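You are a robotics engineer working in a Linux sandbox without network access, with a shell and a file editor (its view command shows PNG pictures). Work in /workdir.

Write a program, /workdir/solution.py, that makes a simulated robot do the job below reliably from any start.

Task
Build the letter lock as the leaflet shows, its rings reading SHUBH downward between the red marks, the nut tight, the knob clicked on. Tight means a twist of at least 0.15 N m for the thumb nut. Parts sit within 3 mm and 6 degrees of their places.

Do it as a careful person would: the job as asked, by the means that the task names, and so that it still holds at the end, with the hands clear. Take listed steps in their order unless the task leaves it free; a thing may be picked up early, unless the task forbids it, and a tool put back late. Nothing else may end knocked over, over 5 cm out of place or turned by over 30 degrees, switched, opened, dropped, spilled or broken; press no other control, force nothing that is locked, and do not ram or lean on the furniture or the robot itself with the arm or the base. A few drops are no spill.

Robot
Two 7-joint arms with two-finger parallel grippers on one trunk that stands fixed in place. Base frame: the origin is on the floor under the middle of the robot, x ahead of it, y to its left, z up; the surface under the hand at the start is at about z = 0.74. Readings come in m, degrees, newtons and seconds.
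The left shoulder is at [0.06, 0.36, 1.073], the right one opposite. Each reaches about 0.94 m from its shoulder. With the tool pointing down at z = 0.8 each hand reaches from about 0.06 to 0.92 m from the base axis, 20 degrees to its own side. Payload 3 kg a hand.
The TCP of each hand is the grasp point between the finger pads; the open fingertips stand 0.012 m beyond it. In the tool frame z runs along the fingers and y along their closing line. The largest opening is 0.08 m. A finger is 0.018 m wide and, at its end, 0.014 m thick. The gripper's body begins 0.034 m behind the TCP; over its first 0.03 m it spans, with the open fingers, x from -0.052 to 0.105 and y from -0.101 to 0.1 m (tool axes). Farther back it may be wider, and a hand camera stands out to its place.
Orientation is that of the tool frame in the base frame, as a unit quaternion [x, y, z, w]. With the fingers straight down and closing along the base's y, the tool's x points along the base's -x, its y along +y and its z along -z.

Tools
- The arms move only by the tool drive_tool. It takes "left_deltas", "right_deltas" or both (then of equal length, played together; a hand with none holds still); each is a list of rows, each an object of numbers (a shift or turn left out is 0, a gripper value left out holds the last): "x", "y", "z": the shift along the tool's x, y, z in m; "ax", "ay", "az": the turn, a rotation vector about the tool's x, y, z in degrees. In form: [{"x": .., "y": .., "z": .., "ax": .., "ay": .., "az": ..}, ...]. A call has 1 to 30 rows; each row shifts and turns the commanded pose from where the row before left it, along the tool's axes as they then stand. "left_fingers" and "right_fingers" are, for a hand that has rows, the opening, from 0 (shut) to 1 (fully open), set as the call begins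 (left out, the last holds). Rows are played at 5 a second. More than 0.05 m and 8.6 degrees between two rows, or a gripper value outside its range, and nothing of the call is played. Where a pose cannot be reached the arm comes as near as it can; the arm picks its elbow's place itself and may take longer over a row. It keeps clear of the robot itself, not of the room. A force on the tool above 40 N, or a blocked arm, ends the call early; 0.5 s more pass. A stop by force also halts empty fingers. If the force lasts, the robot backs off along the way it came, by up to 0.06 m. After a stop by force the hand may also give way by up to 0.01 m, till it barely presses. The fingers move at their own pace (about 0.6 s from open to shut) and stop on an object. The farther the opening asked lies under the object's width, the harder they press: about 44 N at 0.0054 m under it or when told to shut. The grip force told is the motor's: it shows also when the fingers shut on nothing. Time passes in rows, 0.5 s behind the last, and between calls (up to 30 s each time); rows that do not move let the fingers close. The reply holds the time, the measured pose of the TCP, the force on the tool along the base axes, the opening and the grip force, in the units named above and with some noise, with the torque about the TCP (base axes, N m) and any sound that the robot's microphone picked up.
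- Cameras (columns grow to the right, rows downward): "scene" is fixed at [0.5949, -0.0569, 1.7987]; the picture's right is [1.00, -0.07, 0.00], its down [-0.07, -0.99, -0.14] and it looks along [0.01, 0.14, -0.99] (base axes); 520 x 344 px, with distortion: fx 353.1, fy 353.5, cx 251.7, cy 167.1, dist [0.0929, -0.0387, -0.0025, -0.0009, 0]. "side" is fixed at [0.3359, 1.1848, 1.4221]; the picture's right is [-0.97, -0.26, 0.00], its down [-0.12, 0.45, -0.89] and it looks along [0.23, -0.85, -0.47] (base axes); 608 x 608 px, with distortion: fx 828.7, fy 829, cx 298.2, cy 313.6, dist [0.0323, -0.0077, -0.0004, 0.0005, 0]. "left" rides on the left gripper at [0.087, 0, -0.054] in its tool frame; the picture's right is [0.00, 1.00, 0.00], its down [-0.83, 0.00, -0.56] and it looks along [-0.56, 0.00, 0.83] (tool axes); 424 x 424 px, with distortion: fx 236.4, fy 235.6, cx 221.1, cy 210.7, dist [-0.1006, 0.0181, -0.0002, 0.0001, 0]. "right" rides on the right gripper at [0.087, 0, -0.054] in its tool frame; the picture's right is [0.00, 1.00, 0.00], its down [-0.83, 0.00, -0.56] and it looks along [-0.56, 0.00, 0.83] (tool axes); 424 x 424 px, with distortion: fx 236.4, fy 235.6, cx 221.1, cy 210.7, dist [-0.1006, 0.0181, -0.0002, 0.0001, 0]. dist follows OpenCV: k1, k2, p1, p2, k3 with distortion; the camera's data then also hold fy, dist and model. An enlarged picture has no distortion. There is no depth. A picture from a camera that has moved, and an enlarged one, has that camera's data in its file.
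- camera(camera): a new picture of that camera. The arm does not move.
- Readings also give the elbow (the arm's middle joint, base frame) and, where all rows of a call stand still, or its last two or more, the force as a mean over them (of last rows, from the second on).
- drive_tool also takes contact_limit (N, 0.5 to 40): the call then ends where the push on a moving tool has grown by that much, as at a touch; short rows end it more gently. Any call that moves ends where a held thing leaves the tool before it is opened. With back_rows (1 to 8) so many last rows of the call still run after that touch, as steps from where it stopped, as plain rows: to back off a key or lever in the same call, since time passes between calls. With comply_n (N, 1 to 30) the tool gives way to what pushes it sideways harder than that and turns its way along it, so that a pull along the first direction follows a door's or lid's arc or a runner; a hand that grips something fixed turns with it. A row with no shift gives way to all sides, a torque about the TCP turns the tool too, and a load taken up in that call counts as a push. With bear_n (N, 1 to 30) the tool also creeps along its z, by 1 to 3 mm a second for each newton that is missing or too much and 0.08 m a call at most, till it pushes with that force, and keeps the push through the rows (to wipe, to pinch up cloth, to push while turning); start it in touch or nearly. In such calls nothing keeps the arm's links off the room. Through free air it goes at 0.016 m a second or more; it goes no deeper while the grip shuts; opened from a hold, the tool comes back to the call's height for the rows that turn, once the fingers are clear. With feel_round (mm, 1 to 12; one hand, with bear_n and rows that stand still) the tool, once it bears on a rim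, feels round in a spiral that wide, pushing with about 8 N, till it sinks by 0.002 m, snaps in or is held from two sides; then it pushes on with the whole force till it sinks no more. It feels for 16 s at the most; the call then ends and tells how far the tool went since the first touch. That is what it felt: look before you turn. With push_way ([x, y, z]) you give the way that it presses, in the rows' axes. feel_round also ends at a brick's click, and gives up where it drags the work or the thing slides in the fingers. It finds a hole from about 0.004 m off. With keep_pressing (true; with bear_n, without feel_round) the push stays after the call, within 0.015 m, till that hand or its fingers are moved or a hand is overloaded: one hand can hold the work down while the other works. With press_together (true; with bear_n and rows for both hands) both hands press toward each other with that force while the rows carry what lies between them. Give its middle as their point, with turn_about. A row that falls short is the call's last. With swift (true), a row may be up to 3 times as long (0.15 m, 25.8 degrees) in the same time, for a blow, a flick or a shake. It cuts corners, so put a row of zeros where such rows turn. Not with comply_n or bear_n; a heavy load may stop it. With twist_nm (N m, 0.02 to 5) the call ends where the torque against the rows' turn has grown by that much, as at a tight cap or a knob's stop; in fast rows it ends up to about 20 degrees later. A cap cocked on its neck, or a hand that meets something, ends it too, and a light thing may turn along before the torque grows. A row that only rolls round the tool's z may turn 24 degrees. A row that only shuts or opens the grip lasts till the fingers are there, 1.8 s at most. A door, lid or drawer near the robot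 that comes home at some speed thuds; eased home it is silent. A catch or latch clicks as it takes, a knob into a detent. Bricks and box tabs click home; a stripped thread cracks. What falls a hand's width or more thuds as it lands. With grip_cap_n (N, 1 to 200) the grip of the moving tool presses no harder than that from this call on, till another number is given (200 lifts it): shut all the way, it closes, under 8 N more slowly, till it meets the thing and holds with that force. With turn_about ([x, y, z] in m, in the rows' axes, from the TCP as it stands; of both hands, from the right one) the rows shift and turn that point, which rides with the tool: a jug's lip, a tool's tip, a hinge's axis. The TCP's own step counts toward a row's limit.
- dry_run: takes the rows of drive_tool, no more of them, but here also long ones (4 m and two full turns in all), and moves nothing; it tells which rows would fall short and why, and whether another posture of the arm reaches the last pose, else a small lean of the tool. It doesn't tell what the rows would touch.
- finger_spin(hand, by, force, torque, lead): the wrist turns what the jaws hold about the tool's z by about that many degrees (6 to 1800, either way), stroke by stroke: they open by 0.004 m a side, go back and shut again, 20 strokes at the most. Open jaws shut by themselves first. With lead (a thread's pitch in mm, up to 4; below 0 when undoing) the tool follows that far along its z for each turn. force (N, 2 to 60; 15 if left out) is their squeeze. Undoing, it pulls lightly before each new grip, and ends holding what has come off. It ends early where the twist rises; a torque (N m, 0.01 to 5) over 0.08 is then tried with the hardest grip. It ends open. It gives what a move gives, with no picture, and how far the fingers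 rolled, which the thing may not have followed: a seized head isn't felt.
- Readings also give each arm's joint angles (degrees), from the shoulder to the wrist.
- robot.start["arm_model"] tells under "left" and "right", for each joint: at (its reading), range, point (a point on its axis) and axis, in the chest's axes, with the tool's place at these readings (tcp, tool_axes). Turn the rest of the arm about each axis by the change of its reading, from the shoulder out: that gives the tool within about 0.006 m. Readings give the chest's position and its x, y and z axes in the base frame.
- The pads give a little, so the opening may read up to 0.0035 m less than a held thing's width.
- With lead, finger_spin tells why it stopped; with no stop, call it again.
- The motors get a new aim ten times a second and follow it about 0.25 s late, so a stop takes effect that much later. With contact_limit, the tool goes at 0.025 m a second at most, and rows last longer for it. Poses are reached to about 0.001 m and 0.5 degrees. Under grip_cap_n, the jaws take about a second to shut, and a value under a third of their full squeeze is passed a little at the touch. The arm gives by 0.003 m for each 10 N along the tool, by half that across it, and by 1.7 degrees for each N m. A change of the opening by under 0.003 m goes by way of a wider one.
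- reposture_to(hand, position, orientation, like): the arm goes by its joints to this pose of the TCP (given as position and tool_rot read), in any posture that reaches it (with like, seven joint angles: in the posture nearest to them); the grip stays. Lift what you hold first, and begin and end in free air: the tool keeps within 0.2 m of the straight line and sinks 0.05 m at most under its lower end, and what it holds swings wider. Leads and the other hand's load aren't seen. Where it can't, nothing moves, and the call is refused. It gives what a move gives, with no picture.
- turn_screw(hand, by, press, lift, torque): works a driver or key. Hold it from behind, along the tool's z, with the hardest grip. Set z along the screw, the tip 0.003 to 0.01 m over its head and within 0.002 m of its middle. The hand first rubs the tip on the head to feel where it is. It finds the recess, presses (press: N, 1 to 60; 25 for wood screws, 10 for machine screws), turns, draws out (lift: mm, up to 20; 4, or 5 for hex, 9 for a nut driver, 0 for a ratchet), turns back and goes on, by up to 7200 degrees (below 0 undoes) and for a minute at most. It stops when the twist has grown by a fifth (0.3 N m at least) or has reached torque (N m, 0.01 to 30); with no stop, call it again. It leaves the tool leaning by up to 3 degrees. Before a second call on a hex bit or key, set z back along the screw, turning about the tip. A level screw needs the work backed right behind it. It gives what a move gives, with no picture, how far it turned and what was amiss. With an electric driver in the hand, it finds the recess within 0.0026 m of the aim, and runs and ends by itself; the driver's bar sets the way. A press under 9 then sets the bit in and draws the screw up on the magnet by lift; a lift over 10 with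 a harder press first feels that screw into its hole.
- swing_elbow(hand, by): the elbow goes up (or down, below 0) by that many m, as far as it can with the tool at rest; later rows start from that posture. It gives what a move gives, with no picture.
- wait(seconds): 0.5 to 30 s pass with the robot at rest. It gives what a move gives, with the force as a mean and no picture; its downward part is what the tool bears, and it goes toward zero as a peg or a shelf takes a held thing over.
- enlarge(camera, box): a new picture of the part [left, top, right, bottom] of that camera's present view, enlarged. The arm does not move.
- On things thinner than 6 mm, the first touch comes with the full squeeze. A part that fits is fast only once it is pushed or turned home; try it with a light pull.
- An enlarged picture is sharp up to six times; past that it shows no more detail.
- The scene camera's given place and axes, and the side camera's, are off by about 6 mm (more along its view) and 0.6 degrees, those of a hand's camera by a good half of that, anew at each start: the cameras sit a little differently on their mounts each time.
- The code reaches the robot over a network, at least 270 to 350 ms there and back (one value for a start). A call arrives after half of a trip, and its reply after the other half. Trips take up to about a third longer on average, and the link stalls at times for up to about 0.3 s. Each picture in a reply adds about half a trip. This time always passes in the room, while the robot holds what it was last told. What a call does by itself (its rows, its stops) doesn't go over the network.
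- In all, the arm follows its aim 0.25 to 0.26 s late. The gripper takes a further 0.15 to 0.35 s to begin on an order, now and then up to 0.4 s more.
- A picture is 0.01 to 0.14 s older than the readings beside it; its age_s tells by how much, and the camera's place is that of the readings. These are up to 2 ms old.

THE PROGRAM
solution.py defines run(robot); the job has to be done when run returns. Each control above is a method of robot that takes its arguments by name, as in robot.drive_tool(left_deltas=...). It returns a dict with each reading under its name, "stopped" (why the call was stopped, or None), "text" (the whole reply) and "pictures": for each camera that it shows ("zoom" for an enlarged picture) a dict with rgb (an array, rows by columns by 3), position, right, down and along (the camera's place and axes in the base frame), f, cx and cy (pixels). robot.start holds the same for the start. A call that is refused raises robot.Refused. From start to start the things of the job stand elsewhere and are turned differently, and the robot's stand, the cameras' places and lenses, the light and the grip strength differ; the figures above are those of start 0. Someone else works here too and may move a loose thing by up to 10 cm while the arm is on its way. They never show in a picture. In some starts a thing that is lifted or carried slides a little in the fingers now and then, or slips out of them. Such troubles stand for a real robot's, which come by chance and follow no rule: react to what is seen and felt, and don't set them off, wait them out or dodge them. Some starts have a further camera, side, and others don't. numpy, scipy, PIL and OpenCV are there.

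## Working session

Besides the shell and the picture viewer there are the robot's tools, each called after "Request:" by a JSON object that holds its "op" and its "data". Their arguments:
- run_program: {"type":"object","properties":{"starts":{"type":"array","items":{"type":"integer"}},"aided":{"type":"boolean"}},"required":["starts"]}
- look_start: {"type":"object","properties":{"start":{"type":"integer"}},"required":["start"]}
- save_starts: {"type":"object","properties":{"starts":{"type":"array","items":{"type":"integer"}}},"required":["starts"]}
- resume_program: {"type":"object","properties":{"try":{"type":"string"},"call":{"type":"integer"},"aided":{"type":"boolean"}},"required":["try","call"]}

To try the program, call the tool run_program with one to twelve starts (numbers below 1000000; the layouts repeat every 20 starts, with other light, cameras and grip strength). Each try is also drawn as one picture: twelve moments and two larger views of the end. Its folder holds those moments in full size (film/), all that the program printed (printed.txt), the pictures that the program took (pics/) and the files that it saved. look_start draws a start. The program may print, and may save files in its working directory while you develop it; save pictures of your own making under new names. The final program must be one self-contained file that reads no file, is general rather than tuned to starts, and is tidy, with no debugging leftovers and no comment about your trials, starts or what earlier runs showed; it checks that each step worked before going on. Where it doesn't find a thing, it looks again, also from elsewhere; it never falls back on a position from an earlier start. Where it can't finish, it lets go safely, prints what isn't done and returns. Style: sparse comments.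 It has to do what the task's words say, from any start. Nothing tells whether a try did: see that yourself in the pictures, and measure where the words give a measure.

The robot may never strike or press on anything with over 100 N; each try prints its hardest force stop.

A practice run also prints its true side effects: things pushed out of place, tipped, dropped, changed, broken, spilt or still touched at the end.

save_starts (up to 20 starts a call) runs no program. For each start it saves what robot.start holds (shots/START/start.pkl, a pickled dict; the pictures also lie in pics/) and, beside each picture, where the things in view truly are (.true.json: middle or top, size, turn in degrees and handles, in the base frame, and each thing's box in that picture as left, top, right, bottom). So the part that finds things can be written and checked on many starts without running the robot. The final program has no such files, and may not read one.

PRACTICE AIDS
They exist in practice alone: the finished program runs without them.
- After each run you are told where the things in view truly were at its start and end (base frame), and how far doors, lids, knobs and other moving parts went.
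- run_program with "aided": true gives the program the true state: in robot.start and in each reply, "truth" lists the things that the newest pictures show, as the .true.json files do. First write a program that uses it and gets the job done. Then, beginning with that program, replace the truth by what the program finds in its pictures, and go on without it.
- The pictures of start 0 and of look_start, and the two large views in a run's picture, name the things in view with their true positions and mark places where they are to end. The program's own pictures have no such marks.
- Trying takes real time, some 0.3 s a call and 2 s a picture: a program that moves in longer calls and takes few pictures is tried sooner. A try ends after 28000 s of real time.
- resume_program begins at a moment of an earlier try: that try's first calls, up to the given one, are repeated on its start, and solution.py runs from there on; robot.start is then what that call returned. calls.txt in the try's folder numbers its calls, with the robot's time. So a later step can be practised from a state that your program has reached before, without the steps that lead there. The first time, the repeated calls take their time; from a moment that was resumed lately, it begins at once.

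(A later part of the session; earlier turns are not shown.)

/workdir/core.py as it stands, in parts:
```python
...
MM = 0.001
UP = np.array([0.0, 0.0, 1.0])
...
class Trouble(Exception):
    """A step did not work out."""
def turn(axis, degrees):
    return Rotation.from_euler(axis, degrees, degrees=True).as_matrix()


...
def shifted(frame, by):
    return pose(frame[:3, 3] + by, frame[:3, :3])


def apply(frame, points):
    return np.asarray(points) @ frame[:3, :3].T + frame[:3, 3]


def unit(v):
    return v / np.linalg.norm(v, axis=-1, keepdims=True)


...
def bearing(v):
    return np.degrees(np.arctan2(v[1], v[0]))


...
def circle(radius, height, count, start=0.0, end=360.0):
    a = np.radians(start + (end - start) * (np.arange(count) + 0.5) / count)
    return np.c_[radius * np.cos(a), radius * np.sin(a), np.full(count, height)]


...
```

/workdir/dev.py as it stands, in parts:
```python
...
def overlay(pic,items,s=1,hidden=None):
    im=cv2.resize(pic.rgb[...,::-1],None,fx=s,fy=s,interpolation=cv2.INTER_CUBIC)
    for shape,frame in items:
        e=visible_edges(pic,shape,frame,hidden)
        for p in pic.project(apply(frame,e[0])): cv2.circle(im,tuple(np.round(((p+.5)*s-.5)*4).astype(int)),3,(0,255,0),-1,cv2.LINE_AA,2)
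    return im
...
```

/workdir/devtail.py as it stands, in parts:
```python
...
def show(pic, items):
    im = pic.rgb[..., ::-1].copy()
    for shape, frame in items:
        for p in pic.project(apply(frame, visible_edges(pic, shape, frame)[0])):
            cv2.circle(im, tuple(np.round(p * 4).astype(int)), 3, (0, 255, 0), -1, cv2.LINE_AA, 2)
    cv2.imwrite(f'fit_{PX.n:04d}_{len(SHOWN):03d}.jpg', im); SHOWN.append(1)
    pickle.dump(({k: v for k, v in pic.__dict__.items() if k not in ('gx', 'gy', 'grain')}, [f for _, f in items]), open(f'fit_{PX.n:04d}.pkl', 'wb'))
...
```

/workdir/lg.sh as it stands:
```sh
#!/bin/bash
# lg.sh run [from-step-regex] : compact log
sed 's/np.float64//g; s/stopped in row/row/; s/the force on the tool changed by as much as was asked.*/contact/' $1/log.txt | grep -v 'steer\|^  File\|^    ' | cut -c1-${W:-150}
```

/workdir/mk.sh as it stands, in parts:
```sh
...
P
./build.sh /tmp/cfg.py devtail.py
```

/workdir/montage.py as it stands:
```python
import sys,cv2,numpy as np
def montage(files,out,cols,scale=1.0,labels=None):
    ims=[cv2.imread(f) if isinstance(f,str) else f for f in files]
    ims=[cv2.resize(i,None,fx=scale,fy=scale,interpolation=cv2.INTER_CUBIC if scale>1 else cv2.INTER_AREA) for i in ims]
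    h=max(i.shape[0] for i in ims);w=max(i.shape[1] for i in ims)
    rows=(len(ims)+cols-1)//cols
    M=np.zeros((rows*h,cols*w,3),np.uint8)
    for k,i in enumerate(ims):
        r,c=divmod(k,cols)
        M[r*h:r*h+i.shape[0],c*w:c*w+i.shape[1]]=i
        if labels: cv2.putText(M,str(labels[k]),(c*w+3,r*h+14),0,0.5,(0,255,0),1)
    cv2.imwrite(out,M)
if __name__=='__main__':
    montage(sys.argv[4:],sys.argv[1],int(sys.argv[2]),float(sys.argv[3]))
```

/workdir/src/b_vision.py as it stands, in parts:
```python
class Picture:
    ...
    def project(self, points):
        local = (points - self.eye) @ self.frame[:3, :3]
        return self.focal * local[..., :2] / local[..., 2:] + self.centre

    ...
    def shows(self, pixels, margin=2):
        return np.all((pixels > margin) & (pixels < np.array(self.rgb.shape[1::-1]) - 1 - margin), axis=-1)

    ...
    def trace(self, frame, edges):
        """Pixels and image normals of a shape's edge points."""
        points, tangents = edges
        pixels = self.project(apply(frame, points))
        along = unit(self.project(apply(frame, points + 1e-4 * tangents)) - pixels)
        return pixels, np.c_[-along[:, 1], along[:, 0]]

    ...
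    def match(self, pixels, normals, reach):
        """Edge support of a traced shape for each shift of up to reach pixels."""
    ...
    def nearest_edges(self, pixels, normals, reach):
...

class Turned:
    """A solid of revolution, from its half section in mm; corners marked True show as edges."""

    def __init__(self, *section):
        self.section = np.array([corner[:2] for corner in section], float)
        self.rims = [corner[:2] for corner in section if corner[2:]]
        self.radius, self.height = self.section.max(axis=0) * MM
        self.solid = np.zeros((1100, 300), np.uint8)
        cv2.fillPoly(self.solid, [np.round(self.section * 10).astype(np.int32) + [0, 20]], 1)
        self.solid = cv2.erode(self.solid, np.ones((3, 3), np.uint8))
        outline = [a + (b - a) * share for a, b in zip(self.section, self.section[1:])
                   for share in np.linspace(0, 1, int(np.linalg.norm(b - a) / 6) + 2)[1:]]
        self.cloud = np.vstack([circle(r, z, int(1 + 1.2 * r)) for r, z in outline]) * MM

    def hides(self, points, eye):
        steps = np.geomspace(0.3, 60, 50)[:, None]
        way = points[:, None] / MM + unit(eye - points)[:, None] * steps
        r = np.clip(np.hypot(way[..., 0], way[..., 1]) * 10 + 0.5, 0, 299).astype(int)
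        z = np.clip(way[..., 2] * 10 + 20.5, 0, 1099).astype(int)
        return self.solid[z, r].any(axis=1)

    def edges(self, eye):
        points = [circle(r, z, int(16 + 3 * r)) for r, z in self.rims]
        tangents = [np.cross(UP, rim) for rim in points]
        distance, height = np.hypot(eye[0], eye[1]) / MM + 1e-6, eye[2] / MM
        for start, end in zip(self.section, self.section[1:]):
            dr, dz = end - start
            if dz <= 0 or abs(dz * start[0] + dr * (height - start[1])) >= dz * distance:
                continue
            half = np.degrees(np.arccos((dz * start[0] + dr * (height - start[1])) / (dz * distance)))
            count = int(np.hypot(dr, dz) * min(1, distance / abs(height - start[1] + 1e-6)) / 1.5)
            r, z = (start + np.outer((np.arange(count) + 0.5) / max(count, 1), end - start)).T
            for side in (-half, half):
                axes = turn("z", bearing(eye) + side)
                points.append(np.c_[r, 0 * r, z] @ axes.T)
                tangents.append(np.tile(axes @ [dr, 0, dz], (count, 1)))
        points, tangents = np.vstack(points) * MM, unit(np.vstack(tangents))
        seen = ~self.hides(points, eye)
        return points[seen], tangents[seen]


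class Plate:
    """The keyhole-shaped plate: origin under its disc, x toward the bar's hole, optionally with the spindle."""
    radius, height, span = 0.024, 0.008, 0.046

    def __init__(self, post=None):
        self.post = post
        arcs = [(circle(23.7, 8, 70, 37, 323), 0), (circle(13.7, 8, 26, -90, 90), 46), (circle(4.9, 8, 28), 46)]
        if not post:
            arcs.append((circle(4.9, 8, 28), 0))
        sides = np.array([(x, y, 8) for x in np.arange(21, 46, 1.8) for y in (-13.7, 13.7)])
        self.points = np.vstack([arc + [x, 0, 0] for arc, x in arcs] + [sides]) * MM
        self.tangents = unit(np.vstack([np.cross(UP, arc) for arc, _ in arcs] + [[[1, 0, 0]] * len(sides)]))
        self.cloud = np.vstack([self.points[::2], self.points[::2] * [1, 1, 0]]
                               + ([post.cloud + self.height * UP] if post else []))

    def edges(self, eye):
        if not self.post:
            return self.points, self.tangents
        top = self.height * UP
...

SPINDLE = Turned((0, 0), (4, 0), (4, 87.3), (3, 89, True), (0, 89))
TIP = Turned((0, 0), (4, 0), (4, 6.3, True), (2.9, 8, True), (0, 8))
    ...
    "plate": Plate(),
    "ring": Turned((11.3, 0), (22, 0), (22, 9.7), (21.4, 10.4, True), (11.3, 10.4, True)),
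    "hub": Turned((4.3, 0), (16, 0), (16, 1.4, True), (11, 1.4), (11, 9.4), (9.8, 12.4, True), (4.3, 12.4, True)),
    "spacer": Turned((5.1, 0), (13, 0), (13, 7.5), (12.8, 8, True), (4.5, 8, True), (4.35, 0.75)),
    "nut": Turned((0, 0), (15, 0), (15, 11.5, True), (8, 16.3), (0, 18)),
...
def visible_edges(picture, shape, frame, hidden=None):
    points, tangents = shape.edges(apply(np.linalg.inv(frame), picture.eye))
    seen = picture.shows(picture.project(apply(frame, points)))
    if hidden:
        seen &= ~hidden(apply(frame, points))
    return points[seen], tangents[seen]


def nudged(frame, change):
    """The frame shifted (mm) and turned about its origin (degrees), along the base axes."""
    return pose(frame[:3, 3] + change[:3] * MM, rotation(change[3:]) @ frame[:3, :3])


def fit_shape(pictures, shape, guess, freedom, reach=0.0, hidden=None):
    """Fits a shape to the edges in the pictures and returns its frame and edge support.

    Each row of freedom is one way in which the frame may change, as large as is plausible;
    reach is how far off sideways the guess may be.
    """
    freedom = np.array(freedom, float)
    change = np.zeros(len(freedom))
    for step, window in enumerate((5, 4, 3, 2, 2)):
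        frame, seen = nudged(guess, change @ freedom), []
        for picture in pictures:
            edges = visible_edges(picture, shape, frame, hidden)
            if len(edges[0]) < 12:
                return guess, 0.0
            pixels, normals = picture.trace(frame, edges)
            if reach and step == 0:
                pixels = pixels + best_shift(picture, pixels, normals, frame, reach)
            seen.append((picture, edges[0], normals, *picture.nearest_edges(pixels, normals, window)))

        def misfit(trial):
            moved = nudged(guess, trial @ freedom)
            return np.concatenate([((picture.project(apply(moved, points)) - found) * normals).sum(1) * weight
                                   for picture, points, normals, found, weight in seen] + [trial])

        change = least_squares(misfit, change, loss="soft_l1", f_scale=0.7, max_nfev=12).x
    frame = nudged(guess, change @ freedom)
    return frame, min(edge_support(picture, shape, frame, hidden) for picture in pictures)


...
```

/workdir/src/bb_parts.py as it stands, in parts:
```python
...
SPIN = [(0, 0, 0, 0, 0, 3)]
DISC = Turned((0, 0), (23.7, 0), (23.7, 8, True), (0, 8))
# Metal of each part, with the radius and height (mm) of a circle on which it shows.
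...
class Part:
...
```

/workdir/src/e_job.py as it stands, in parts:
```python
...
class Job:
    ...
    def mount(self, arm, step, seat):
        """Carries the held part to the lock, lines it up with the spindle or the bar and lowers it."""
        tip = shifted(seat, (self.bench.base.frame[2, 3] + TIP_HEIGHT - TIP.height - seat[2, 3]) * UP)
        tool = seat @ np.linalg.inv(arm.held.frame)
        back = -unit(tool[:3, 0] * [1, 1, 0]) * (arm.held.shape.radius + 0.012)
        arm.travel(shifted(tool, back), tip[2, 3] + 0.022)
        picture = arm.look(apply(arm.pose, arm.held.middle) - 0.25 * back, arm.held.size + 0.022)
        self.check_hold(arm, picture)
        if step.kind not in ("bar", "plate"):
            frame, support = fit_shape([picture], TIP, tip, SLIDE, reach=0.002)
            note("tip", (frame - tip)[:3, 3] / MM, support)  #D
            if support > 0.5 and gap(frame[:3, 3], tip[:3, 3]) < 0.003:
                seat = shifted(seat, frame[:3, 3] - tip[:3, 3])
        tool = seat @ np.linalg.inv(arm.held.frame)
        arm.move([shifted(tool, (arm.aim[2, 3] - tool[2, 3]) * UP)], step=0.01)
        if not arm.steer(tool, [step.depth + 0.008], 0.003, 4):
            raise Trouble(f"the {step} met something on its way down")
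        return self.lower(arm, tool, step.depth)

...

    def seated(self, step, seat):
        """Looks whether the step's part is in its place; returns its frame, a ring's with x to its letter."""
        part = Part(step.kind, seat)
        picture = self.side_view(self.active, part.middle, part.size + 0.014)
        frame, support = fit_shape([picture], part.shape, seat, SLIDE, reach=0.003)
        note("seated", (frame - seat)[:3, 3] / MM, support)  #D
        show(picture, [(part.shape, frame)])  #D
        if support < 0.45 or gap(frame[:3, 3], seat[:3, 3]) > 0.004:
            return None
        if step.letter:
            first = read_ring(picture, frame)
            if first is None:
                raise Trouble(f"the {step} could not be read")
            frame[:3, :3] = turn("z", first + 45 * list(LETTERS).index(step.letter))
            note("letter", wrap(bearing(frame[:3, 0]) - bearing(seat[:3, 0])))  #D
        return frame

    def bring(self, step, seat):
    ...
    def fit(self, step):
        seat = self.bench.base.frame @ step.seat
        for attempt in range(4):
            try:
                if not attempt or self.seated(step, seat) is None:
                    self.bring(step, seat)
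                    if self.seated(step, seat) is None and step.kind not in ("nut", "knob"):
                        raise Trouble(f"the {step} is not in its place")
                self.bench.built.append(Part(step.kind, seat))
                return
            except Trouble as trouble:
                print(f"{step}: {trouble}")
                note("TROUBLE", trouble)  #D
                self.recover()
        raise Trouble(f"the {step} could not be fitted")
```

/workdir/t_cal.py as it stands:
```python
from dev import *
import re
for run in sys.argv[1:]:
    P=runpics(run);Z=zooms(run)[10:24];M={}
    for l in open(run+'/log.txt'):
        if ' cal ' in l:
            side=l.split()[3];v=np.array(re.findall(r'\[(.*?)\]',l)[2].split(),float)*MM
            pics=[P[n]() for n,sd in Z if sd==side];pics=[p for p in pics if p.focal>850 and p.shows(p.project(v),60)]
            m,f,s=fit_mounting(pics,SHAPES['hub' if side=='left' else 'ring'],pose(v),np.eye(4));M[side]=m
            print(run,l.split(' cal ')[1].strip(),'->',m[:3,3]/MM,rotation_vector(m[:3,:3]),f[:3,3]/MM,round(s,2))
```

View /workdir/v/a.png

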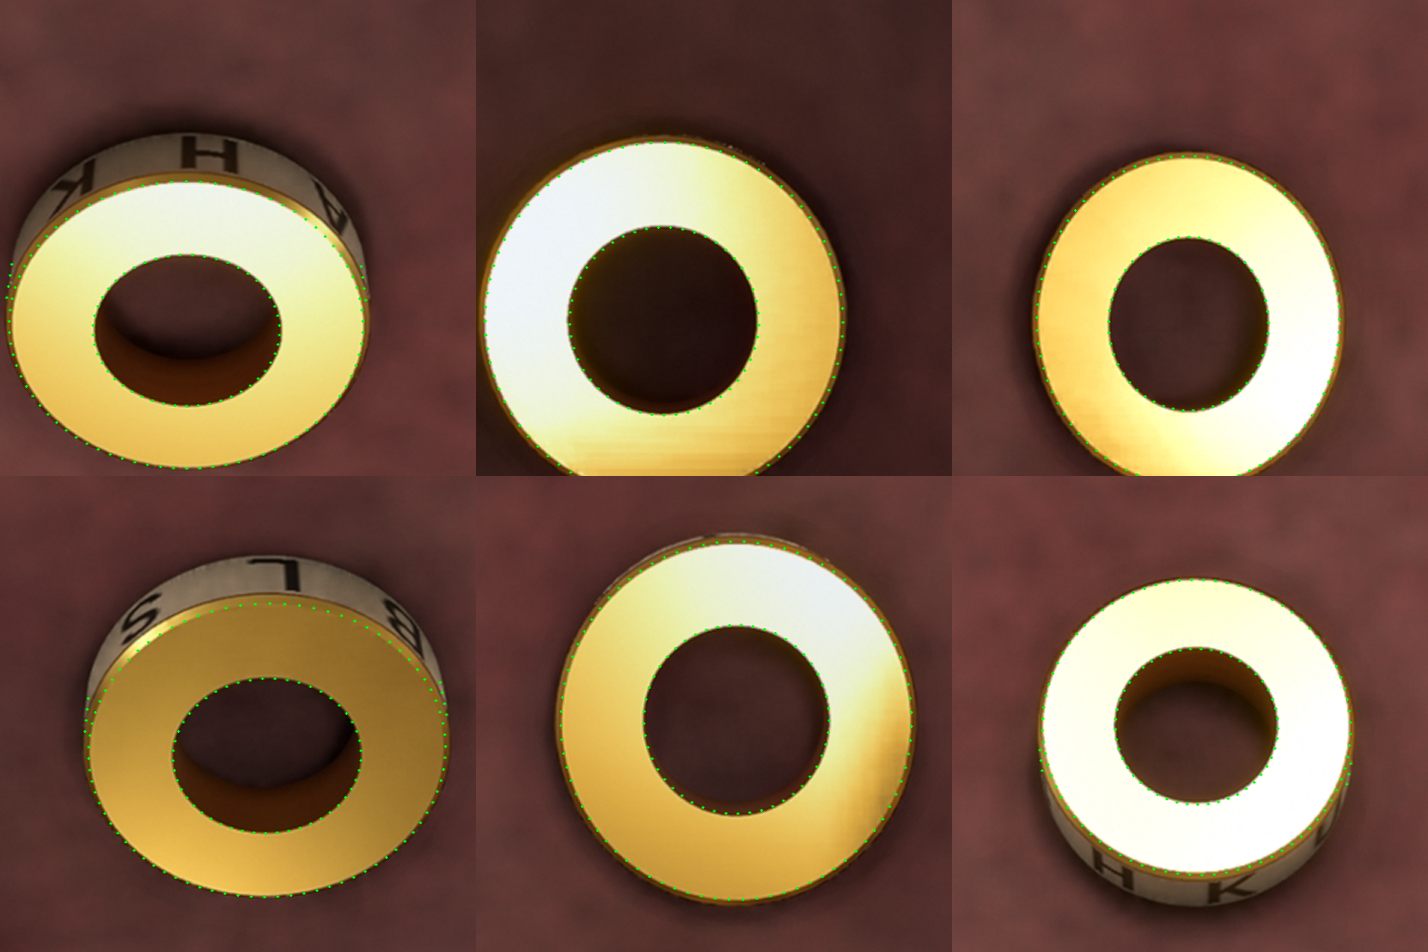

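```bash
cd /workdir && python3 - <<'E'
p='src/b_vision.py';s=open(p).read()
s=s.replace("        points, tangents = edges\n        pixels","        points, tangents = edges[:, :3], edges[:, 3:6]\n        pixels")
s=s.replace('''"""A solid of revolution, from its half section in mm; corners marked True show as edges."""''','''"""A solid of revolution, from its half section in mm; corners that show as edges come with their sharpness."""''')
s=s.replace("self.rims = [corner[:2] for corner in section if corner[2:]]","self.rims = [corner for corner in section if corner[2:]]")
a=s.index("    def edges(self, eye):\n        points = [circle");b=s.index("SPINDLE = ")
s=s[:a]+'''    def edges(self, eye):
        """Rows of point, tangent and sharpness for the rims and outlines that the eye sees."""
        edges = [arc(r, z, sharpness) for r, z, sharpness in self.rims]
        distance, height = np.hypot(eye[0], eye[1]) / MM + 1e-6, eye[2] / MM
        for start, end in zip(self.section, self.section[1:]):
            dr, dz = end - start
            if dz <= 0 or abs(dz * start[0] + dr * (height - start[1])) >= dz * distance:
                continue
            half = np.degrees(np.arccos((dz * start[0] + dr * (height - start[1])) / (dz * distance)))
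            count = int(np.hypot(dr, dz) * min(1, distance / abs(height - start[1] + 1e-6)) / 1.5)
            for side in (-half, half):
                axes = turn("z", bearing(eye) + side)
                edges.append(line(axes @ [start[0], 0, start[1]], axes @ [end[0], 0, end[1]], count))
        edges = np.vstack(edges)
        return edges[~self.hides(edges[:, :3], eye)]


class Plate:
    """The keyhole-shaped plate: origin under its disc, x toward the bar's hole, optionally with the spindle."""
    radius, height, span = 0.024, 0.008, 0.046

    def __init__(self, post=None):
        self.post = post
        self.top = np.vstack([arc(23.7, 8, 1, 0, 37, 323), arc(13.7, 8, 1, 46, -90, 90), arc(4.9, 8, 1, 46)]
                             + [line(np.array([20, y, 8]), np.array([46, y, 8]), 14, 1) for y in (-13.7, 13.7)]
                             + ([] if post else [arc(4.9, 8, 1)]))
        self.cloud = np.vstack([self.top[::2, :3], self.top[::2, :3] * [1, 1, 0]]
                               + ([post.cloud + self.height * UP] if post else []))

    def edges(self, eye):
        if not self.post:
            return self.top
        foot = self.height * UP
        return np.vstack([self.top[~self.post.hides(self.top[:, :3] - foot, eye - foot)],
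                          self.post.edges(eye - foot) + np.r_[foot, 0, 0, 0, 0]])


'''+s[b:]
s=s.replace('''class Turned:
''','''def arc(radius, height, sharpness, x=0.0, start=0.0, end=360.0):
    points = circle(radius, height, int((16 + 3 * radius) * (end - start) / 360), start, end)
    return np.c_[(points + [x, 0, 0]) * MM, unit(np.cross(UP, points)), np.full(len(points), sharpness)]


def line(start, end, count, sharpness=0.6):
    points = start + np.outer((np.arange(count) + 0.5) / max(count, 1), end - start)
    return np.c_[points * MM, np.tile(np.r_[unit(end - start), sharpness], (count, 1))]


class Turned:
''')
s=s.replace("(21.4, 10.4, True)","(21.4, 10.4, 0.3)").replace("(12.8, 8, True)","(12.8, 8, 0.6)").replace(", True)",", 1)")
s=s.replace('''    points, tangents = shape.edges(apply(np.linalg.inv(frame), picture.eye))
    seen = picture.shows(picture.project(apply(frame, points)))
    if hidden:
        seen &= ~hidden(apply(frame, points))
    return points[seen], tangents[seen]
''','''    edges = shape.edges(apply(np.linalg.inv(frame), picture.eye))
    points = apply(frame, edges[:, :3])
    return edges[picture.shows(picture.project(points)) & ~(hidden(points) if hidden else np.False_)]
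''')
s=s.replace("len(edges[0]) < 12","len(edges) < 12")
s=s.replace("seen.append((picture, edges[0], normals, *picture.nearest_edges(pixels, normals, window)))","seen.append(EdgeMatch(picture, edges, pixels, normals, window))")
s=s.replace('''            moved = nudged(guess, trial @ freedom)
            return np.concatenate([((picture.project(apply(moved, points)) - found) * normals).sum(1) * weight
                                   for picture, points, normals, found, weight in seen] + [trial])
''','''            moved = nudged(guess, trial @ freedom)
            return np.concatenate([match.misfit(moved) for match in seen] + [trial])
''')
s=s.replace('''            return np.concatenate([((picture.project(apply(moved, points)) - found) * normals).sum(1) * weight
                                   for picture, points, normals, found, weight in seen] + [3 * trial / spread])
''','''            return np.concatenate([match.misfit(moved) for match in seen] + [3 * trial / spread])
''')
s=s.replace('''def fit_shape(''','''class EdgeMatch:
    """A shape's edge points, each paired with the nearest edge in a picture."""

    def __init__(self, picture, edges, pixels, normals, window):
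        self.picture, self.points, self.normals = picture, edges[:, :3], normals
        self.found, strength = picture.nearest_edges(pixels, normals, window)
        self.weights = strength * edges[:, 6]

    def misfit(self, frame):
        return ((self.picture.project(apply(frame, self.points)) - self.found) * self.normals).sum(1) * self.weights


def fit_shape(''')
open(p,'w').write(s)
p='src/bb_parts.py';s=open(p).read()
s=s.replace("(23.7, 8, True)","(23.7, 8, 1)")
open(p,'w').write(s)
for p in ('dev.py','devtail.py'):
    s=open(p).read()
    s=s.replace("apply(frame,e[0])","apply(frame,e[:,:3])").replace("visible_edges(pic, shape, frame)[0]","visible_edges(pic, shape, frame)[:, :3]")
    open(p,'w').write(s)
p='src/e_job.py';s=open(p).read()
s=s.replace('''                seat = shifted(seat, frame[:3, 3] - tip[:3, 3])
''','''                seat = shifted(seat, frame[:3, 3] - tip[:3, 3])
                self.bench.base.frame = shifted(self.bench.base.frame, frame[:3, 3] - tip[:3, 3])
''')
s=s.replace('''        seat = self.bench.base.frame @ step.seat
        for attempt in range(4):
            try:
                if not attempt or self.seated(step, seat) is None:
                    self.bring(step, seat)
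                    if self.seated(step, seat) is None and step.kind not in ("nut", "knob"):
                        raise Trouble(f"the {step} is not in its place")
                self.bench.built.append(Part(step.kind, seat))''','''        for attempt in range(3):
            try:
                if not attempt or self.seated(step) is None:
                    self.bring(step, self.seat(step))
                    if self.seated(step) is None and step.kind not in ("nut", "knob"):
                        raise Trouble(f"the {step} is not in its place")
                self.bench.built.append(Part(step.kind, self.seat(step)))''')
s=s.replace('''    def seated(self, step, seat):''','''    def seat(self, step):
        return self.bench.base.frame @ step.seat

    def seated(self, step):''').replace("        part = Part(step.kind, seat)\n","        seat = self.seat(step)\n        part = Part(step.kind, seat)\n")
open(p,'w').write(s)
E
./mk.sh 15; python3 t_cal.py runs/009_start{0,3,6} 2>&1 | cut -c5-
```

```text
1214 solution.py
/009_start0 right [ 5.8  0.1 -1.8] [ 0.3 -0.3  0.2] [ 574.9 -193.4  759. ] 0.62 -> [ 5.63  0.74 -1.07] [ 0.45 -0.22  0.22] [ 574.88 -193.34  758.59] 0.77
/009_start0 left [2.6 2.9 1.9] [ 0.3 -0.   0. ] [564.4 199.8 758.9] 0.80 -> [2.59 2.93 1.89] [ 0.33 -0.03  0.  ] [564.38 199.84 758.47] 0.81
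/009_start3 right [-1.3 -3.4 -4.8] [0.  1.1 0.2] [ 560.  -212.5  758.7] 0.68 -> [-0.82 -2.21 -4.  ] [0.29 0.97 0.23] [ 560.   -212.49  758.56] 0.71
/009_start3 left [ 0.9 -1.2 -3.4] [-0.3 -0.1  0.2] [557.1 174.9 758.8] 0.90 -> [ 0.85 -1.21 -3.37] [-0.34 -0.08  0.18] [557.08 174.87 758.44] 0.89
/009_start6 right [1.  0.1 1.3] [-0.3 -0.2 -0. ] [ 624.5 -215.1  759. ] 0.65 -> [1.12 0.88 2.08] [-0.14 -0.19 -0.01] [ 624.49 -215.09  758.61] 0.67
/009_start6 left [ 1.1 -2.8  7.8] [ 0.2 -0.2  0.3] [623.7 181.  758.5] 0.86 -> [ 1.09 -2.76  7.77] [ 0.24 -0.21  0.27] [623.66 180.95 758.11] 0.86
```

Request:
{"op": "run_program", "data": {"starts": [3,6,12]}}

```text
start 3: the program ran to its end; ended at 828 s after 351 calls; force stops 0; side effects: none; picture: runs/010_start3/film.png
truly, at the start (base frame, m): steel hub middle [0.574, 0.113, 0.764], turned -90.0 degrees; letter ring middle [0.574, -0.137, 0.763], turned -20.0 degrees; steel hub middle [0.557, 0.175, 0.764], turned 154.0 degrees; letter ring middle [0.56, -0.213, 0.763], turned -50.0 degrees; steel hub middle [0.574, 0.249, 0.764], turned -90.0 degrees; letter ring middle [0.574, -0.293, 0.763], turned -130.0 degrees; steel hub middle [0.644, 0.147, 0.764], turned -90.0 degrees; letter ring middle [0.649, -0.176, 0.763], turned 40.0 degrees; steel hub middle [0.638, 0.195, 0.764], turned 96.0 degrees; letter ring middle [0.649, -0.254, 0.763], turned -70.0 degrees; copper spacer middle [0.572, 0.003, 0.762], turned -44.0 degrees; shackle bar middle [0.734, -0.152, 0.811], turned -90.0 degrees; end plate middle [0.734, 0.15, 0.771], turned -90.0 degrees; thumb nut middle [0.734, -0.227, 0.767], turned -90.0 degrees; bar knob middle [0.734, -0.292, 0.771], turned -90.0 degrees; lock spindle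 middle [0.629, -0.005, 0.812], turned -90.0 degrees
truly, at the end (base frame, m): steel hub middle [0.629, 0.013, 0.778], turned -89.0 degrees; letter ring middle [0.629, 0.013, 0.779], turned -113.0 degrees; steel hub middle [0.629, 0.013, 0.791], turned 163.0 degrees; letter ring middle [0.629, 0.013, 0.791], turned 67.0 degrees; steel hub middle [0.63, 0.013, 0.803], turned -90.0 degrees; letter ring middle [0.63, 0.013, 0.804], turned 158.0 degrees; steel hub middle [0.629, 0.013, 0.816], turned -91.0 degrees; letter ring middle [0.666, -0.125, 0.763], turned 39.0 degrees; steel hub middle [0.638, 0.195, 0.764], turned 96.0 degrees; letter ring middle [0.649, -0.256, 0.763], turned -67.0 degrees; copper spacer middle [0.572, 0.003, 0.762], turned -44.0 degrees; shackle bar middle [0.734, -0.152, 0.811], turned -90.0 degrees; end plate middle [0.734, 0.15, 0.771], turned -90.0 degrees; thumb nut middle [0.734, -0.227, 0.767], turned -90.0 degrees; bar knob middle [0.734, -0.292, 0.771], turned -90.0 degrees; lock spindle middle [0.629, -0.005, 0.812], turned -90.0 degrees
ring U: the fingers met something on their way to the ring
ring H: the ring is no longer where it was seen
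ring H: the right arm was stopped: stopped in row 6 (right hand): the held thing left the tool; the commanded pose is now the measured one
ring H: the right arm was stopped: stopped in row 4 (right hand): the held thing left the tool; the commanded pose is now the measured one
Trouble('the ring H could not be fitted')
351 828.2

start 6: the program ran to its end; ended at 1294 s after 532 calls; force stops 0; side effects: lock nut is still touched; picture: runs/010_start6/film.png
truly, at the start (base frame, m): steel hub middle [0.624, 0.113, 0.764], turned -90.0 degrees; letter ring middle [0.624, -0.137, 0.763], turned -20.0 degrees; steel hub middle [0.624, 0.181, 0.764], turned -90.0 degrees; letter ring middle [0.624, -0.215, 0.763], turned 110.0 degrees; steel hub middle [0.624, 0.249, 0.764], turned -90.0 degrees; letter ring middle [0.624, -0.293, 0.763], turned -130.0 degrees; steel hub middle [0.678, 0.157, 0.764], turned 101.0 degrees; letter ring middle [0.699, -0.176, 0.763], turned 40.0 degrees; steel hub middle [0.694, 0.215, 0.764], turned -90.0 degrees; letter ring middle [0.699, -0.254, 0.763], turned -70.0 degrees; copper spacer middle [0.772, -0.027, 0.762], turned -100.0 degrees; shackle bar middle [0.784, -0.152, 0.811], turned -90.0 degrees; end plate middle [0.784, 0.15, 0.771], turned -90.0 degrees; thumb nut middle [0.784, -0.227, 0.767], turned -90.0 degrees; bar knob middle [0.766, -0.303, 0.771], turned 21.0 degrees; lock spindle middle [0.679, -0.005, 0.812], turned -90.0 degrees
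truly, at the end (base frame, m): steel hub middle [0.68, 0.013, 0.778], turned -91.0 degrees; letter ring middle [0.68, 0.014, 0.779], turned -113.0 degrees; steel hub middle [0.68, 0.013, 0.791], turned -91.0 degrees; letter ring middle [0.681, 0.013, 0.791], turned 68.0 degrees; steel hub middle [0.68, 0.014, 0.803], turned -88.0 degrees; letter ring middle [0.68, 0.014, 0.803], turned 158.0 degrees; steel hub middle [0.68, 0.014, 0.815], turned 76.0 degrees; letter ring middle [0.68, 0.014, 0.816], turned -113.0 degrees; steel hub middle [0.68, 0.013, 0.828], turned -89.0 degrees; letter ring middle [0.68, 0.013, 0.828], turned -23.0 degrees; copper spacer middle [0.68, 0.013, 0.838], turned -136.0 degrees; shackle bar middle [0.679, -0.032, 0.813], turned -80.0 degrees; end plate middle [0.679, -0.004, 0.846], turned -91.0 degrees; thumb nut middle [0.68, 0.013, 0.863], turned 26.0 degrees; bar knob middle [0.766, -0.303, 0.771], turned 21.0 degrees; lock spindle middle [0.679, -0.005, 0.812], turned -90.0 degrees
ring H: the ring is no longer where it was seen
Refused('the controller broke the call off; the robot may have moved')
532 1227.8

start 12: the program ran to its end; ended at 1594 s after 637 calls; force stops 0; side effects: lock nut is still touched; picture: runs/010_start12/film.png
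truly, at the start (base frame, m): steel hub middle [0.674, 0.063, 0.764], turned -90.0 degrees; letter ring middle [0.665, -0.179, 0.763], turned -68.0 degrees; steel hub middle [0.674, 0.131, 0.764], turned -90.0 degrees; letter ring middle [0.674, -0.265, 0.763], turned 110.0 degrees; steel hub middle [0.674, 0.199, 0.764], turned -90.0 degrees; letter ring middle [0.667, -0.356, 0.763], turned 50.0 degrees; steel hub middle [0.744, 0.097, 0.764], turned -90.0 degrees; letter ring middle [0.749, -0.226, 0.763], turned 40.0 degrees; steel hub middle [0.744, 0.165, 0.764], turned -90.0 degrees; letter ring middle [0.749, -0.304, 0.763], turned -70.0 degrees; copper spacer middle [0.676, 0.263, 0.762], turned -16.0 degrees; shackle bar middle [0.834, -0.202, 0.811], turned -90.0 degrees; end plate middle [0.834, 0.1, 0.771], turned -90.0 degrees; thumb nut middle [0.834, -0.277, 0.767], turned -90.0 degrees; bar knob middle [0.834, -0.342, 0.771], turned -90.0 degrees; lock spindle middle [0.729, -0.055, 0.812], turned -90.0 degrees
truly, at the end (base frame, m): steel hub middle [0.729, -0.036, 0.778], turned -101.0 degrees; letter ring middle [0.73, -0.036, 0.779], turned -113.0 degrees; steel hub middle [0.73, -0.037, 0.791], turned -117.0 degrees; letter ring middle [0.73, -0.037, 0.791], turned 66.0 degrees; steel hub middle [0.729, -0.036, 0.803], turned -123.0 degrees; letter ring middle [0.73, -0.036, 0.803], turned 156.0 degrees; steel hub middle [0.73, -0.037, 0.815], turned -90.0 degrees; letter ring middle [0.73, -0.036, 0.816], turned -115.0 degrees; steel hub middle [0.729, -0.036, 0.828], turned -87.0 degrees; letter ring middle [0.73, -0.036, 0.828], turned -23.0 degrees; copper spacer middle [0.729, -0.037, 0.838], turned -15.0 degrees; shackle bar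 middle [0.729, -0.082, 0.813], turned -65.0 degrees; end plate middle [0.729, -0.055, 0.846], turned -92.0 degrees; thumb nut middle [0.729, -0.037, 0.863], turned 9.0 degrees; bar knob middle [0.834, -0.342, 0.771], turned -90.0 degrees; lock spindle middle [0.729, -0.055, 0.812], turned -91.0 degrees
plate: the plate has shifted in the fingers
plate: the plate has shifted in the fingers
nut: the nut has shifted in the fingers
nut: the nut has shifted in the fingers
Refused('the controller broke the call off; the robot may have moved')
637 1530.3
```

```bash
cd /workdir && ./lg.sh runs/010_start3 | grep -v 'contact\|read'| sed -n '/step 5/,$p' | head -50; echo; ./lg.sh runs/010_start12 | grep -v 'contact\|read'| sed -n '/step 10/,$p' | head -70; tail -3 runs/010_start12/calls.txt;  python3 montage.py v/a.png 7 0.53 $(ls runs/010_start12/fit_*.jpg | tail -21)
```

```text
 226  542.4 == step 5 ring U call 226
 231  557.6 examine ring [ 573.9 -292.7  758.5] 0.82
 234  564.2 pick ring right -11.93 40 [-0.1 -0.5  0.7] 0.61
 237  570.9 TROUBLE the fingers met something on their way to the ring
 242  579.6 seated [-1.9 -0.9  0. ] 0.17
 247  589.6 examine ring [ 574.  -292.6  758.5] 0.82
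 250  596.3 pick ring right -12.27 40 [-0.2 -0.6  0.6] 0.59
 254  605.2 grip 43.20 38.4 [ 0.1 -0.2  0. ]
 258  612.6 hold [-1.4 -0.1  0.4] [-0.2 -0.  -0. ] 0.74 43.20
 258  612.6 tip [-1.1  0.1  0. ] 0.91
 266  631.6 lower [ 1.2 -0.2  2.7] [-0.8  0.  -0.8]
 271  643.5 seated [2.5 0.1 0. ] 0.64
 271  643.5 letter 0.01
 271  643.5 == step 6 hub call 271
 276  659.1 examine hub [644.1 146.9 758.4] 0.95
 279  667.8 pick hub left 85.00 40 [0.1 0.1 0.8] 0.96
 283  676.7 grip 20.20 39.3 [ 0.5 -0.1 -0.7]
 287  682.4 hold [ 0.9 -0.4  0.6] [-0.3  0.  -0. ] 0.81 20.20
 287  682.4 tip [ 1.6 -0.3  0. ] 0.87
 300  710.0 lower [ 0.2 -0.5  2.5] [ 0.2  1.  -0.7]
 305  721.9 seated [ 0.1 -0.1  0. ] 0.72
 305  721.9 == step 7 ring H call 305
 311  738.8 examine ring [ 649.  -175.7  758.3] 0.82
 314  748.0 pick ring right 113.11 40 [4.9 4.5 0.1] 0.05
 314  748.0 TROUBLE the ring is no longer where it was seen
 318  758.5 seated [-2.6 -0.6  0. ] 0.17
 322  766.3 examine ring [ 664.  -124.6  758.7] 0.82
 325  773.1 pick ring right 83.96 30 [ 1.1 -0.2  0. ] 0.74
 329  781.9 grip 42.10 39.0 [-0.5  0.6  0. ]
   [330 drive_tool] row 6 (right hand): the held thing left the tool; the commanded pose is now the measured one 
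 330  784.6 TROUBLE the right arm was stopped: row 6 (right hand): the held thing left the tool; the commanded pose is now the measured one
 335  794.3 seated [-2.8 -0.8  0. ] 0.17
 341  804.6 examine ring [ 648.8 -253.6  758.3] 0.84
 344  812.3 pick ring right -47.06 40 [-0.3 -0.5 -0.1] 0.83
 348  821.0 grip 42.80 39.2 [ 0.5 -0.5  0.1]
   [350 drive_tool] row 4 (right hand): the held thing left the tool; the commanded pose is now the measured one 
 350  825.7 TROUBLE the right arm was stopped: row 4 (right hand): the held thing left the tool; the commanded pose is now the measured one
 351  828.2 Traceback (most recent call last):
<run_path>.Trouble: the ring H could not be fitted


 387  947.8 == step 10 spacer call 387
 392  963.6 examine spacer [676.1 262.6 757.4] 0.75
 395  973.1 pick spacer left 95.00 40 [-0.4 -0.5  0.1] 0.82
 399  981.9 grip 24.30 21.0 [-0.8  0.  -0.4]
 403  989.0 hold [-0.9  1.5 -3.6] [3.1 0.2 0. ] 0.81 24.30
 403  989.0 tip [-0.4 -0.4  0. ] 0.85
 411 1003.8 lower [ 0.1  0.8 22.1] [-0.6  1.1 -0.5]
 414 1009.3 lower [ 1.1  1.2 22.6] [-0.7  0.1 -0.6]
 420 1020.8 lower [ 0.2  0.5 13.9] [-0.8 -0.2 -0.4]
 422 1023.9 lower [ 0.1  0.3 15.5] [ 0.   0.5 -0.3]
 424 1027.6 lower [ 0.4  0.4 16.1] [-1.8  1.9 -1.4]
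 428 1035.1 lower [ 1.9  0.2 14.1] [-2.1  1.5 -0.1]
 433 1044.8 lower [ 1.3  1.2 -2.4] [-3.2 -0.3  0.3]
 439 1058.5 seated [-0.2  1.2  0. ] 0.58
 439 1058.5 == step 11 bar call 439
 445 1078.2 examine bar [ 834.1 -201.7  763.3] 0.53
 448 1086.8 pick bar right -115.00 40 [-0.3 -1.5 -4.1] 0.58
 452 1095.4 grip 12.50 21.0 [-1.   0.3  0.3]
 456 1101.2 hold [ 0.4  0.4 -2.5] [ 0. -0.  0.] 0.55 12.50
 464 1122.2 lower [ 0.   0.3 -1.8] [ 1.  -0.9 -1.6]
 469 1133.7 seated [0.6 1.6 0. ] 0.50
 469 1133.7 == step 12 plate call 469
 474 1152.1 examine plate [834.3 117.4 766.3] 0.76
 477 1159.2 pick plate left -270.25 40 [-0.5 -0.   0.1] 0.69
 481 1167.9 grip 28.10 20.5 [-0.4  0.7 -0.5]
 485 1174.1 hold [-0.5  0.2 -0.7] [ 1.1 -0.   0. ] 0.44 28.10
 485 1174.1 TROUBLE the plate has shifted in the fingers
 497 1202.3 seated [ 2.1 -0.9  0. ] 0.07
 501 1213.1 examine plate [711.  117.2 758. ] 0.79
 504 1222.7 pick plate left -270.01 40 [ 0.2 -0.2 -0.1] 0.73
 508 1231.3 grip 27.80 20.6 [0.1 0.6 0.3]
 512 1236.9 hold [-0.5  0.5 -0.8] [ 0.6 -0.   0. ] 0.38 27.80
 512 1236.9 TROUBLE the plate has shifted in the fingers
 524 1265.8 seated [ 2.2 -0.7  0. ] 0.07
 528 1276.6 examine plate [708.4 116.6 757.8] 0.81
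 532 1288.3 pick plate left -269.91 40 [-0.  -0.1 -0.1] 0.70
 536 1297.1 grip 27.70 20.8 [ 0.9  0.6 -0.5]
 540 1302.7 hold [-0.6  0.4 -0.6] [ 1. -0.  0.] 0.49 27.70
 551 1325.2 lower [ 0.3  0.2 -0.5] [ 0.7  4.5 -0.9]
 556 1335.7 seated [0.1 0.6 0. ] 0.70
 556 1335.7 == step 13 nut call 556
 561 1354.0 examine nut [ 834.  -276.6  758.9] 0.60
 564 1363.3 pick nut right 130.00 0 [-0.1 -0.3  0.2] 0.58
 568 1372.0 grip 29.60 20.2 [ 0.   0.8 -0.2]
 572 1378.8 hold [ 0.5 -0.6  0.3] [-0.4 -0.4 -0. ] 0.39 29.60
 572 1378.8 TROUBLE the nut has shifted in the fingers
 583 1401.6 seated [-2.9 -1.8  0. ] 0.02
 589 1419.3 examine nut [652.4  55.9 757.3] 0.59
 593 1432.4 pick nut right -40.00 0 [-0.1  1.6  0.6] 0.55
 597 1441.1 grip 29.30 21.4 [ 1.2  0.1 -0.5]
 601 1447.1 hold [-0.2  1.4  1.4] [-0.6 -0.7  0. ] 0.44 29.30
 601 1447.1 TROUBLE the nut has shifted in the fingers
 612 1472.2 seated [-2.4 -3.2  0. ] 0.04
 618 1490.2 examine nut [652.   56.1 758. ] 0.59
 622 1504.0 pick nut right 90.00 0 [-0.2  0.5  0.2] 0.56
 626 1512.7 grip 29.70 20.7 [-0.2  0.3 -0.5]
 630 1518.8 hold [-0.   1.4  0.5] [ 1.4 -0.   0. ] 0.48 29.70
 630 1518.8 tip [0.6 1.4 0. ] 0.62
 636 1530.3 lower [0.  0.2 0.2] [-0.6  0.1  0.3]
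 637 1530.3 Traceback (most recent call last):
Refused: the controller broke the call off; the robot may have moved

634 1526.5 s drive_tool
635 1528.8 s drive_tool
636 1530.3 s drive_tool
```

View /workdir/v/a.png

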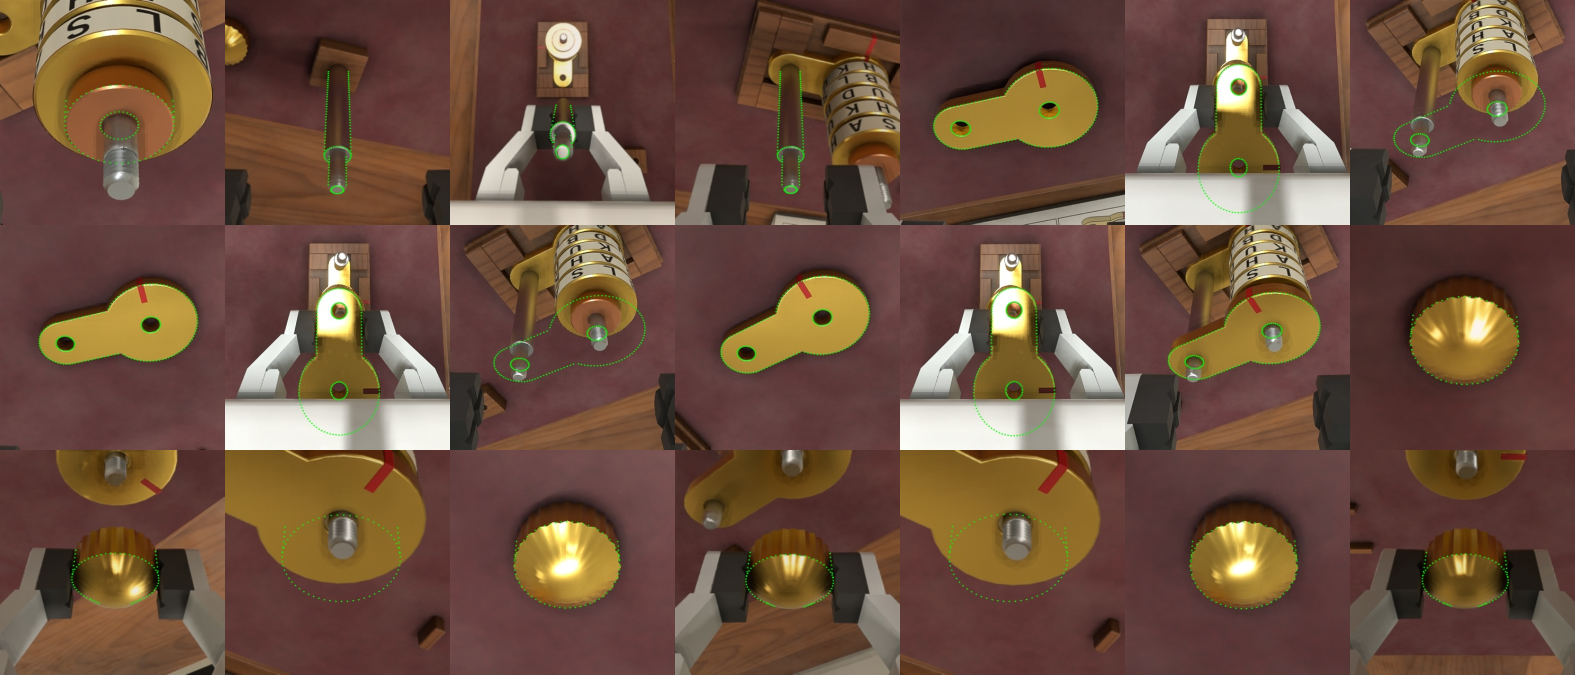

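```bash
cd /workdir && grep -A6 '^ 234 ' runs/010_start3/log.txt | cut -c1-140; for s in 3 6 12; do echo "-- $s"; grep ' cal \| base ' runs/010_start$s/log.txt | cut -c12-; grep 'pick\|hold\|tip\|lower' runs/010_start$s/log.txt | awk '{printf "%s", ($3=="pick")?"\n"$4" "$5" "$7" ":""; if($3!="pick"){ $1="";$2=""; sub(/\] .*/,"]"); printf "%s",$0}}' | cut -c1-150; done; python3 montage.py v/a.png 5 0.75 runs/010_start12/fit_0392*.jpg runs/010_start12/fit_0403*.jpg  runs/010_start12/fit_0456*.jpg $(grep -A6 'step 10' runs/010_start6/log.txt | grep examine | awk '{printf "runs/010_start6/fit_%04d*.jpg",$1}') $(sed -n '/step 10/,$p' runs/010_start6/log.txt | grep -m1 hold | awk '{printf "runs/010_start6/fit_%04d*.jpg",$1}')
```

```text
 234  564.2 pick ring right -11.93 40 [-0.1 -0.5  0.7] 0.61
 235  566.9   steer 18.00 [-0.3  1.7 16.1] [-0.1  0.   0.4]
 236  568.8   steer 4.00 [-0.5  1.2  1. ] [ 0.1 -0.1  0.3]
   [237 drive_tool] stopped in row 5 (right hand): the force on the tool changed by as much as was asked; the commanded pose now l 
 237  570.9 TROUBLE the fingers met something on their way to the ring
 242  579.6 seated [-1.9 -0.9  0. ] 0.17
 247  589.6 examine ring [ 574.  -292.6  758.5] 0.82
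-- 3
 cal right [-1.1 -2.7 -4.1] [0.2 1.  0.2] [ 560.  -212.5  758.2] 0.75
 cal left [ 1.1 -0.9 -3.6] [-0.3 -0.2  0.2] [557.1 174.9 758.4] 0.75
 base [628.8  13.8 763.4] -89.62 0.46 0.38

hub left 40   hold [ 0.2 -0.1 1.4]  tip [ 0.2 -1.1 0. ]  lower [-0.1 -0.9 89. ]  lower [1.2 0.6 1.3]
ring right 40   hold [-1. 0.5 -0.2]  tip [-0.4 1.1 0. ]  lower [-0.1 0.7 0.1]
hub left 40   hold [0.3 0.3 0.9]  tip [ 0.9 -0.4 0. ]  lower [-0.1 -0.2 0.8]
ring right 40   hold [ 0.7 1.3 -0.2]  tip [-0. 0.7 0. ]  lower [-0.4 0.2 -0.3]
hub left 40   hold [ 0.2 -0.4 1.3]  tip [-0.3 -1.4 0. ]  lower [ 0.4 -0.9 1.7]
ring right 40 
ring right 40   hold [-1.4 -0.1 0.4]  tip [-1.1 0.1 0. ]  lower [ 1.2 -0.2 2.7]
hub left 40   hold [ 0.9 -0.4 0.6]  tip [ 1.6 -0.3 0. ]  lower [ 0.2 -0.5 2.5]
ring right 40 
ring right 30 
ring right 40 
-- 6
 cal right [1.  0.6 1.9] [-0.2 -0.2 -0. ] [ 624.5 -215.2  758.5] 0.72
 cal left [-0.5 -2.8  7.8] [0.2 0.2 0. ] [623.6 180.9 758.2] 0.67
 base [679.3  12.9 764. ] -89.98 0.60 0.60

hub left 40   hold [-0.1 -0. 0.3]  tip [-0.3 0.1 0. ]  lower [-0.2 0.9 0.5]
ring right 40 
ring right 40   hold [0.6 0.2 0.7]  tip [1. 0.6 0. ]  lower [0.8 0.4 1. ]
hub left 40   hold [0.6 0.8 0.5]  tip [-1. 0.2 0. ]  lower [0. 0.1 0.2]
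ring right 40   hold [0. 0. 1.3]  tip [ 0.2 -0.2 0. ]  lower [ 0.9 -0.4 1.2]
hub left 40   hold [ 0.1 -0.2 0.3]  tip [-0.3 -0.2 0. ]  lower [-0. -0.5 54.7]  lower [0.6 0.4 0.6]
ring right 40   hold [0.3 0.2 0.7]  tip [0.6 0.2 0. ]  lower [-0.1 0.5 0.8]
hub left 40   hold [-0. 0.5 -0.1]  tip [-0.6 0.2 0. ]  lower [ 0.2 -0.8 1.7]
ring right 40   hold [ 1.3 -0.1 0.6]  tip [ 1.2 -0.6 0. ]  lower [-0.2 0.9 1. ]
hub left 40   hold [0.3 0.4 0.5]  tip [-0.8 -0.2 0. ]  lower [0.4 0.1 0.5]
ring right 30   hold [ 0.8 -0.5 1.2]  tip [0.7 0. 0. ]  lower [0.5 0.1 0.9]
spacer right 15   hold [-1.9 1.4 -1.5]  tip [0.1 0.2 0. ]  lower [ 0.1 0.3 15.9]  lower [-0.1 0.4 -1.4]
bar right 40   hold [-0.2 -0.6 -1.6]  lower [ 0.5 -0.9 4.1]  lower [0.9 0.7 4.7]  lower [-0.5 -0.2 4.1]  lower [-0.3 -1.1 -0.2]
plate left 30   hold [ 0.1 1.4 -1.1]  lower [-0.1 0.2 8.2]  lower [-0.1 0.6 8.2]  lower [-0.6 0.4 -0.7]
nut right 0   hold [ 0.5 -1. -0.2]  tip [ 0.1 -0.6 0. ]  lower [-0.2 -0.2 -0.5]
-- 12
 cal right [ 1.5 -3.1 -5.4] [ 0.1 -0.4 -0.1] [ 665.3 -179.   758.4] 0.73
 cal left [-1.9  1.4 -3.9] [ 0.1  0.  -0.1] [674.  198.5 758.2] 0.90
 base [729.  -37.2 764.3] -90.43 0.33 0.28

hub right 40   hold [ 0.3 -0.1 0.8]  tip [0.1 0.1 0. ]  lower [0.3 0.4 0.6]
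ring right 40   hold [0.6 0.2 0.5]  tip [0.4 0.6 0. ]  lower [-0.2 0.2 0.7]
hub left 40   hold [ 0.3 -0.4 1. ]  tip [-0.3 -0.8 0. ]  lower [0.2 0.2 0.1]
ring right 40   hold [0.6 0.4 0.4]  tip [0.5 0.9 0. ]  lower [ 0.1 -0.4 0.2]
hub left 40   hold [ 0.8 -0.4 0.2]  tip [-0.1 -0.9 0. ]  lower [ 0.2 -0.4 0.2]
ring right 40   hold [ 0.3 -0.4 -0.4]  tip [-0.7 0.2 0. ]  lower [-0.3 0.4 -0.1]
hub left 40   hold [-0.7 0.1 0.6]  tip [-0.6 -0.4 0. ]  lower [-0. -0.3 0.5]
ring right 40   hold [-0.5 0.4 -0. ]  tip [0.6 0.6 0. ]  lower [-0.4 0.5 0.1]
hub left 40   hold [-0.6 0.4 1.3]  tip [-0.4 -0.6 0. ]  lower [ 1.3 -0.7 38.7]  lower [0.3 0.7 0.3]
ring right 15   hold [ 0.2 -0.4 0.8]  tip [0.5 0.5 0. ]  lower [-0.1 0.9 0.4]
spacer left 40   hold [-0.9 1.5 -3.6]  tip [-0.4 -0.4 0. ]  lower [ 0.1 0.8 22.1]  lower [ 1.1 1.2 22.6]  lower [ 0.2 0.5 13.9]  lower [ 0.1 0.3 15.5]
bar right 40   hold [ 0.4 0.4 -2.5]  lower [ 0. 0.3 -1.8]
plate left 40   hold [-0.5 0.2 -0.7]
plate left 40   hold [-0.5 0.5 -0.8]
plate left 40   hold [-0.6 0.4 -0.6]  lower [ 0.3 0.2 -0.5]
nut right 0   hold [ 0.5 -0.6 0.3]
nut right 0   hold [-0.2 1.4 1.4]
nut right 0   hold [-0. 1.4 0.5]  tip [0.6 1.4 0. ]  lower [0. 0.2 0.2]
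```

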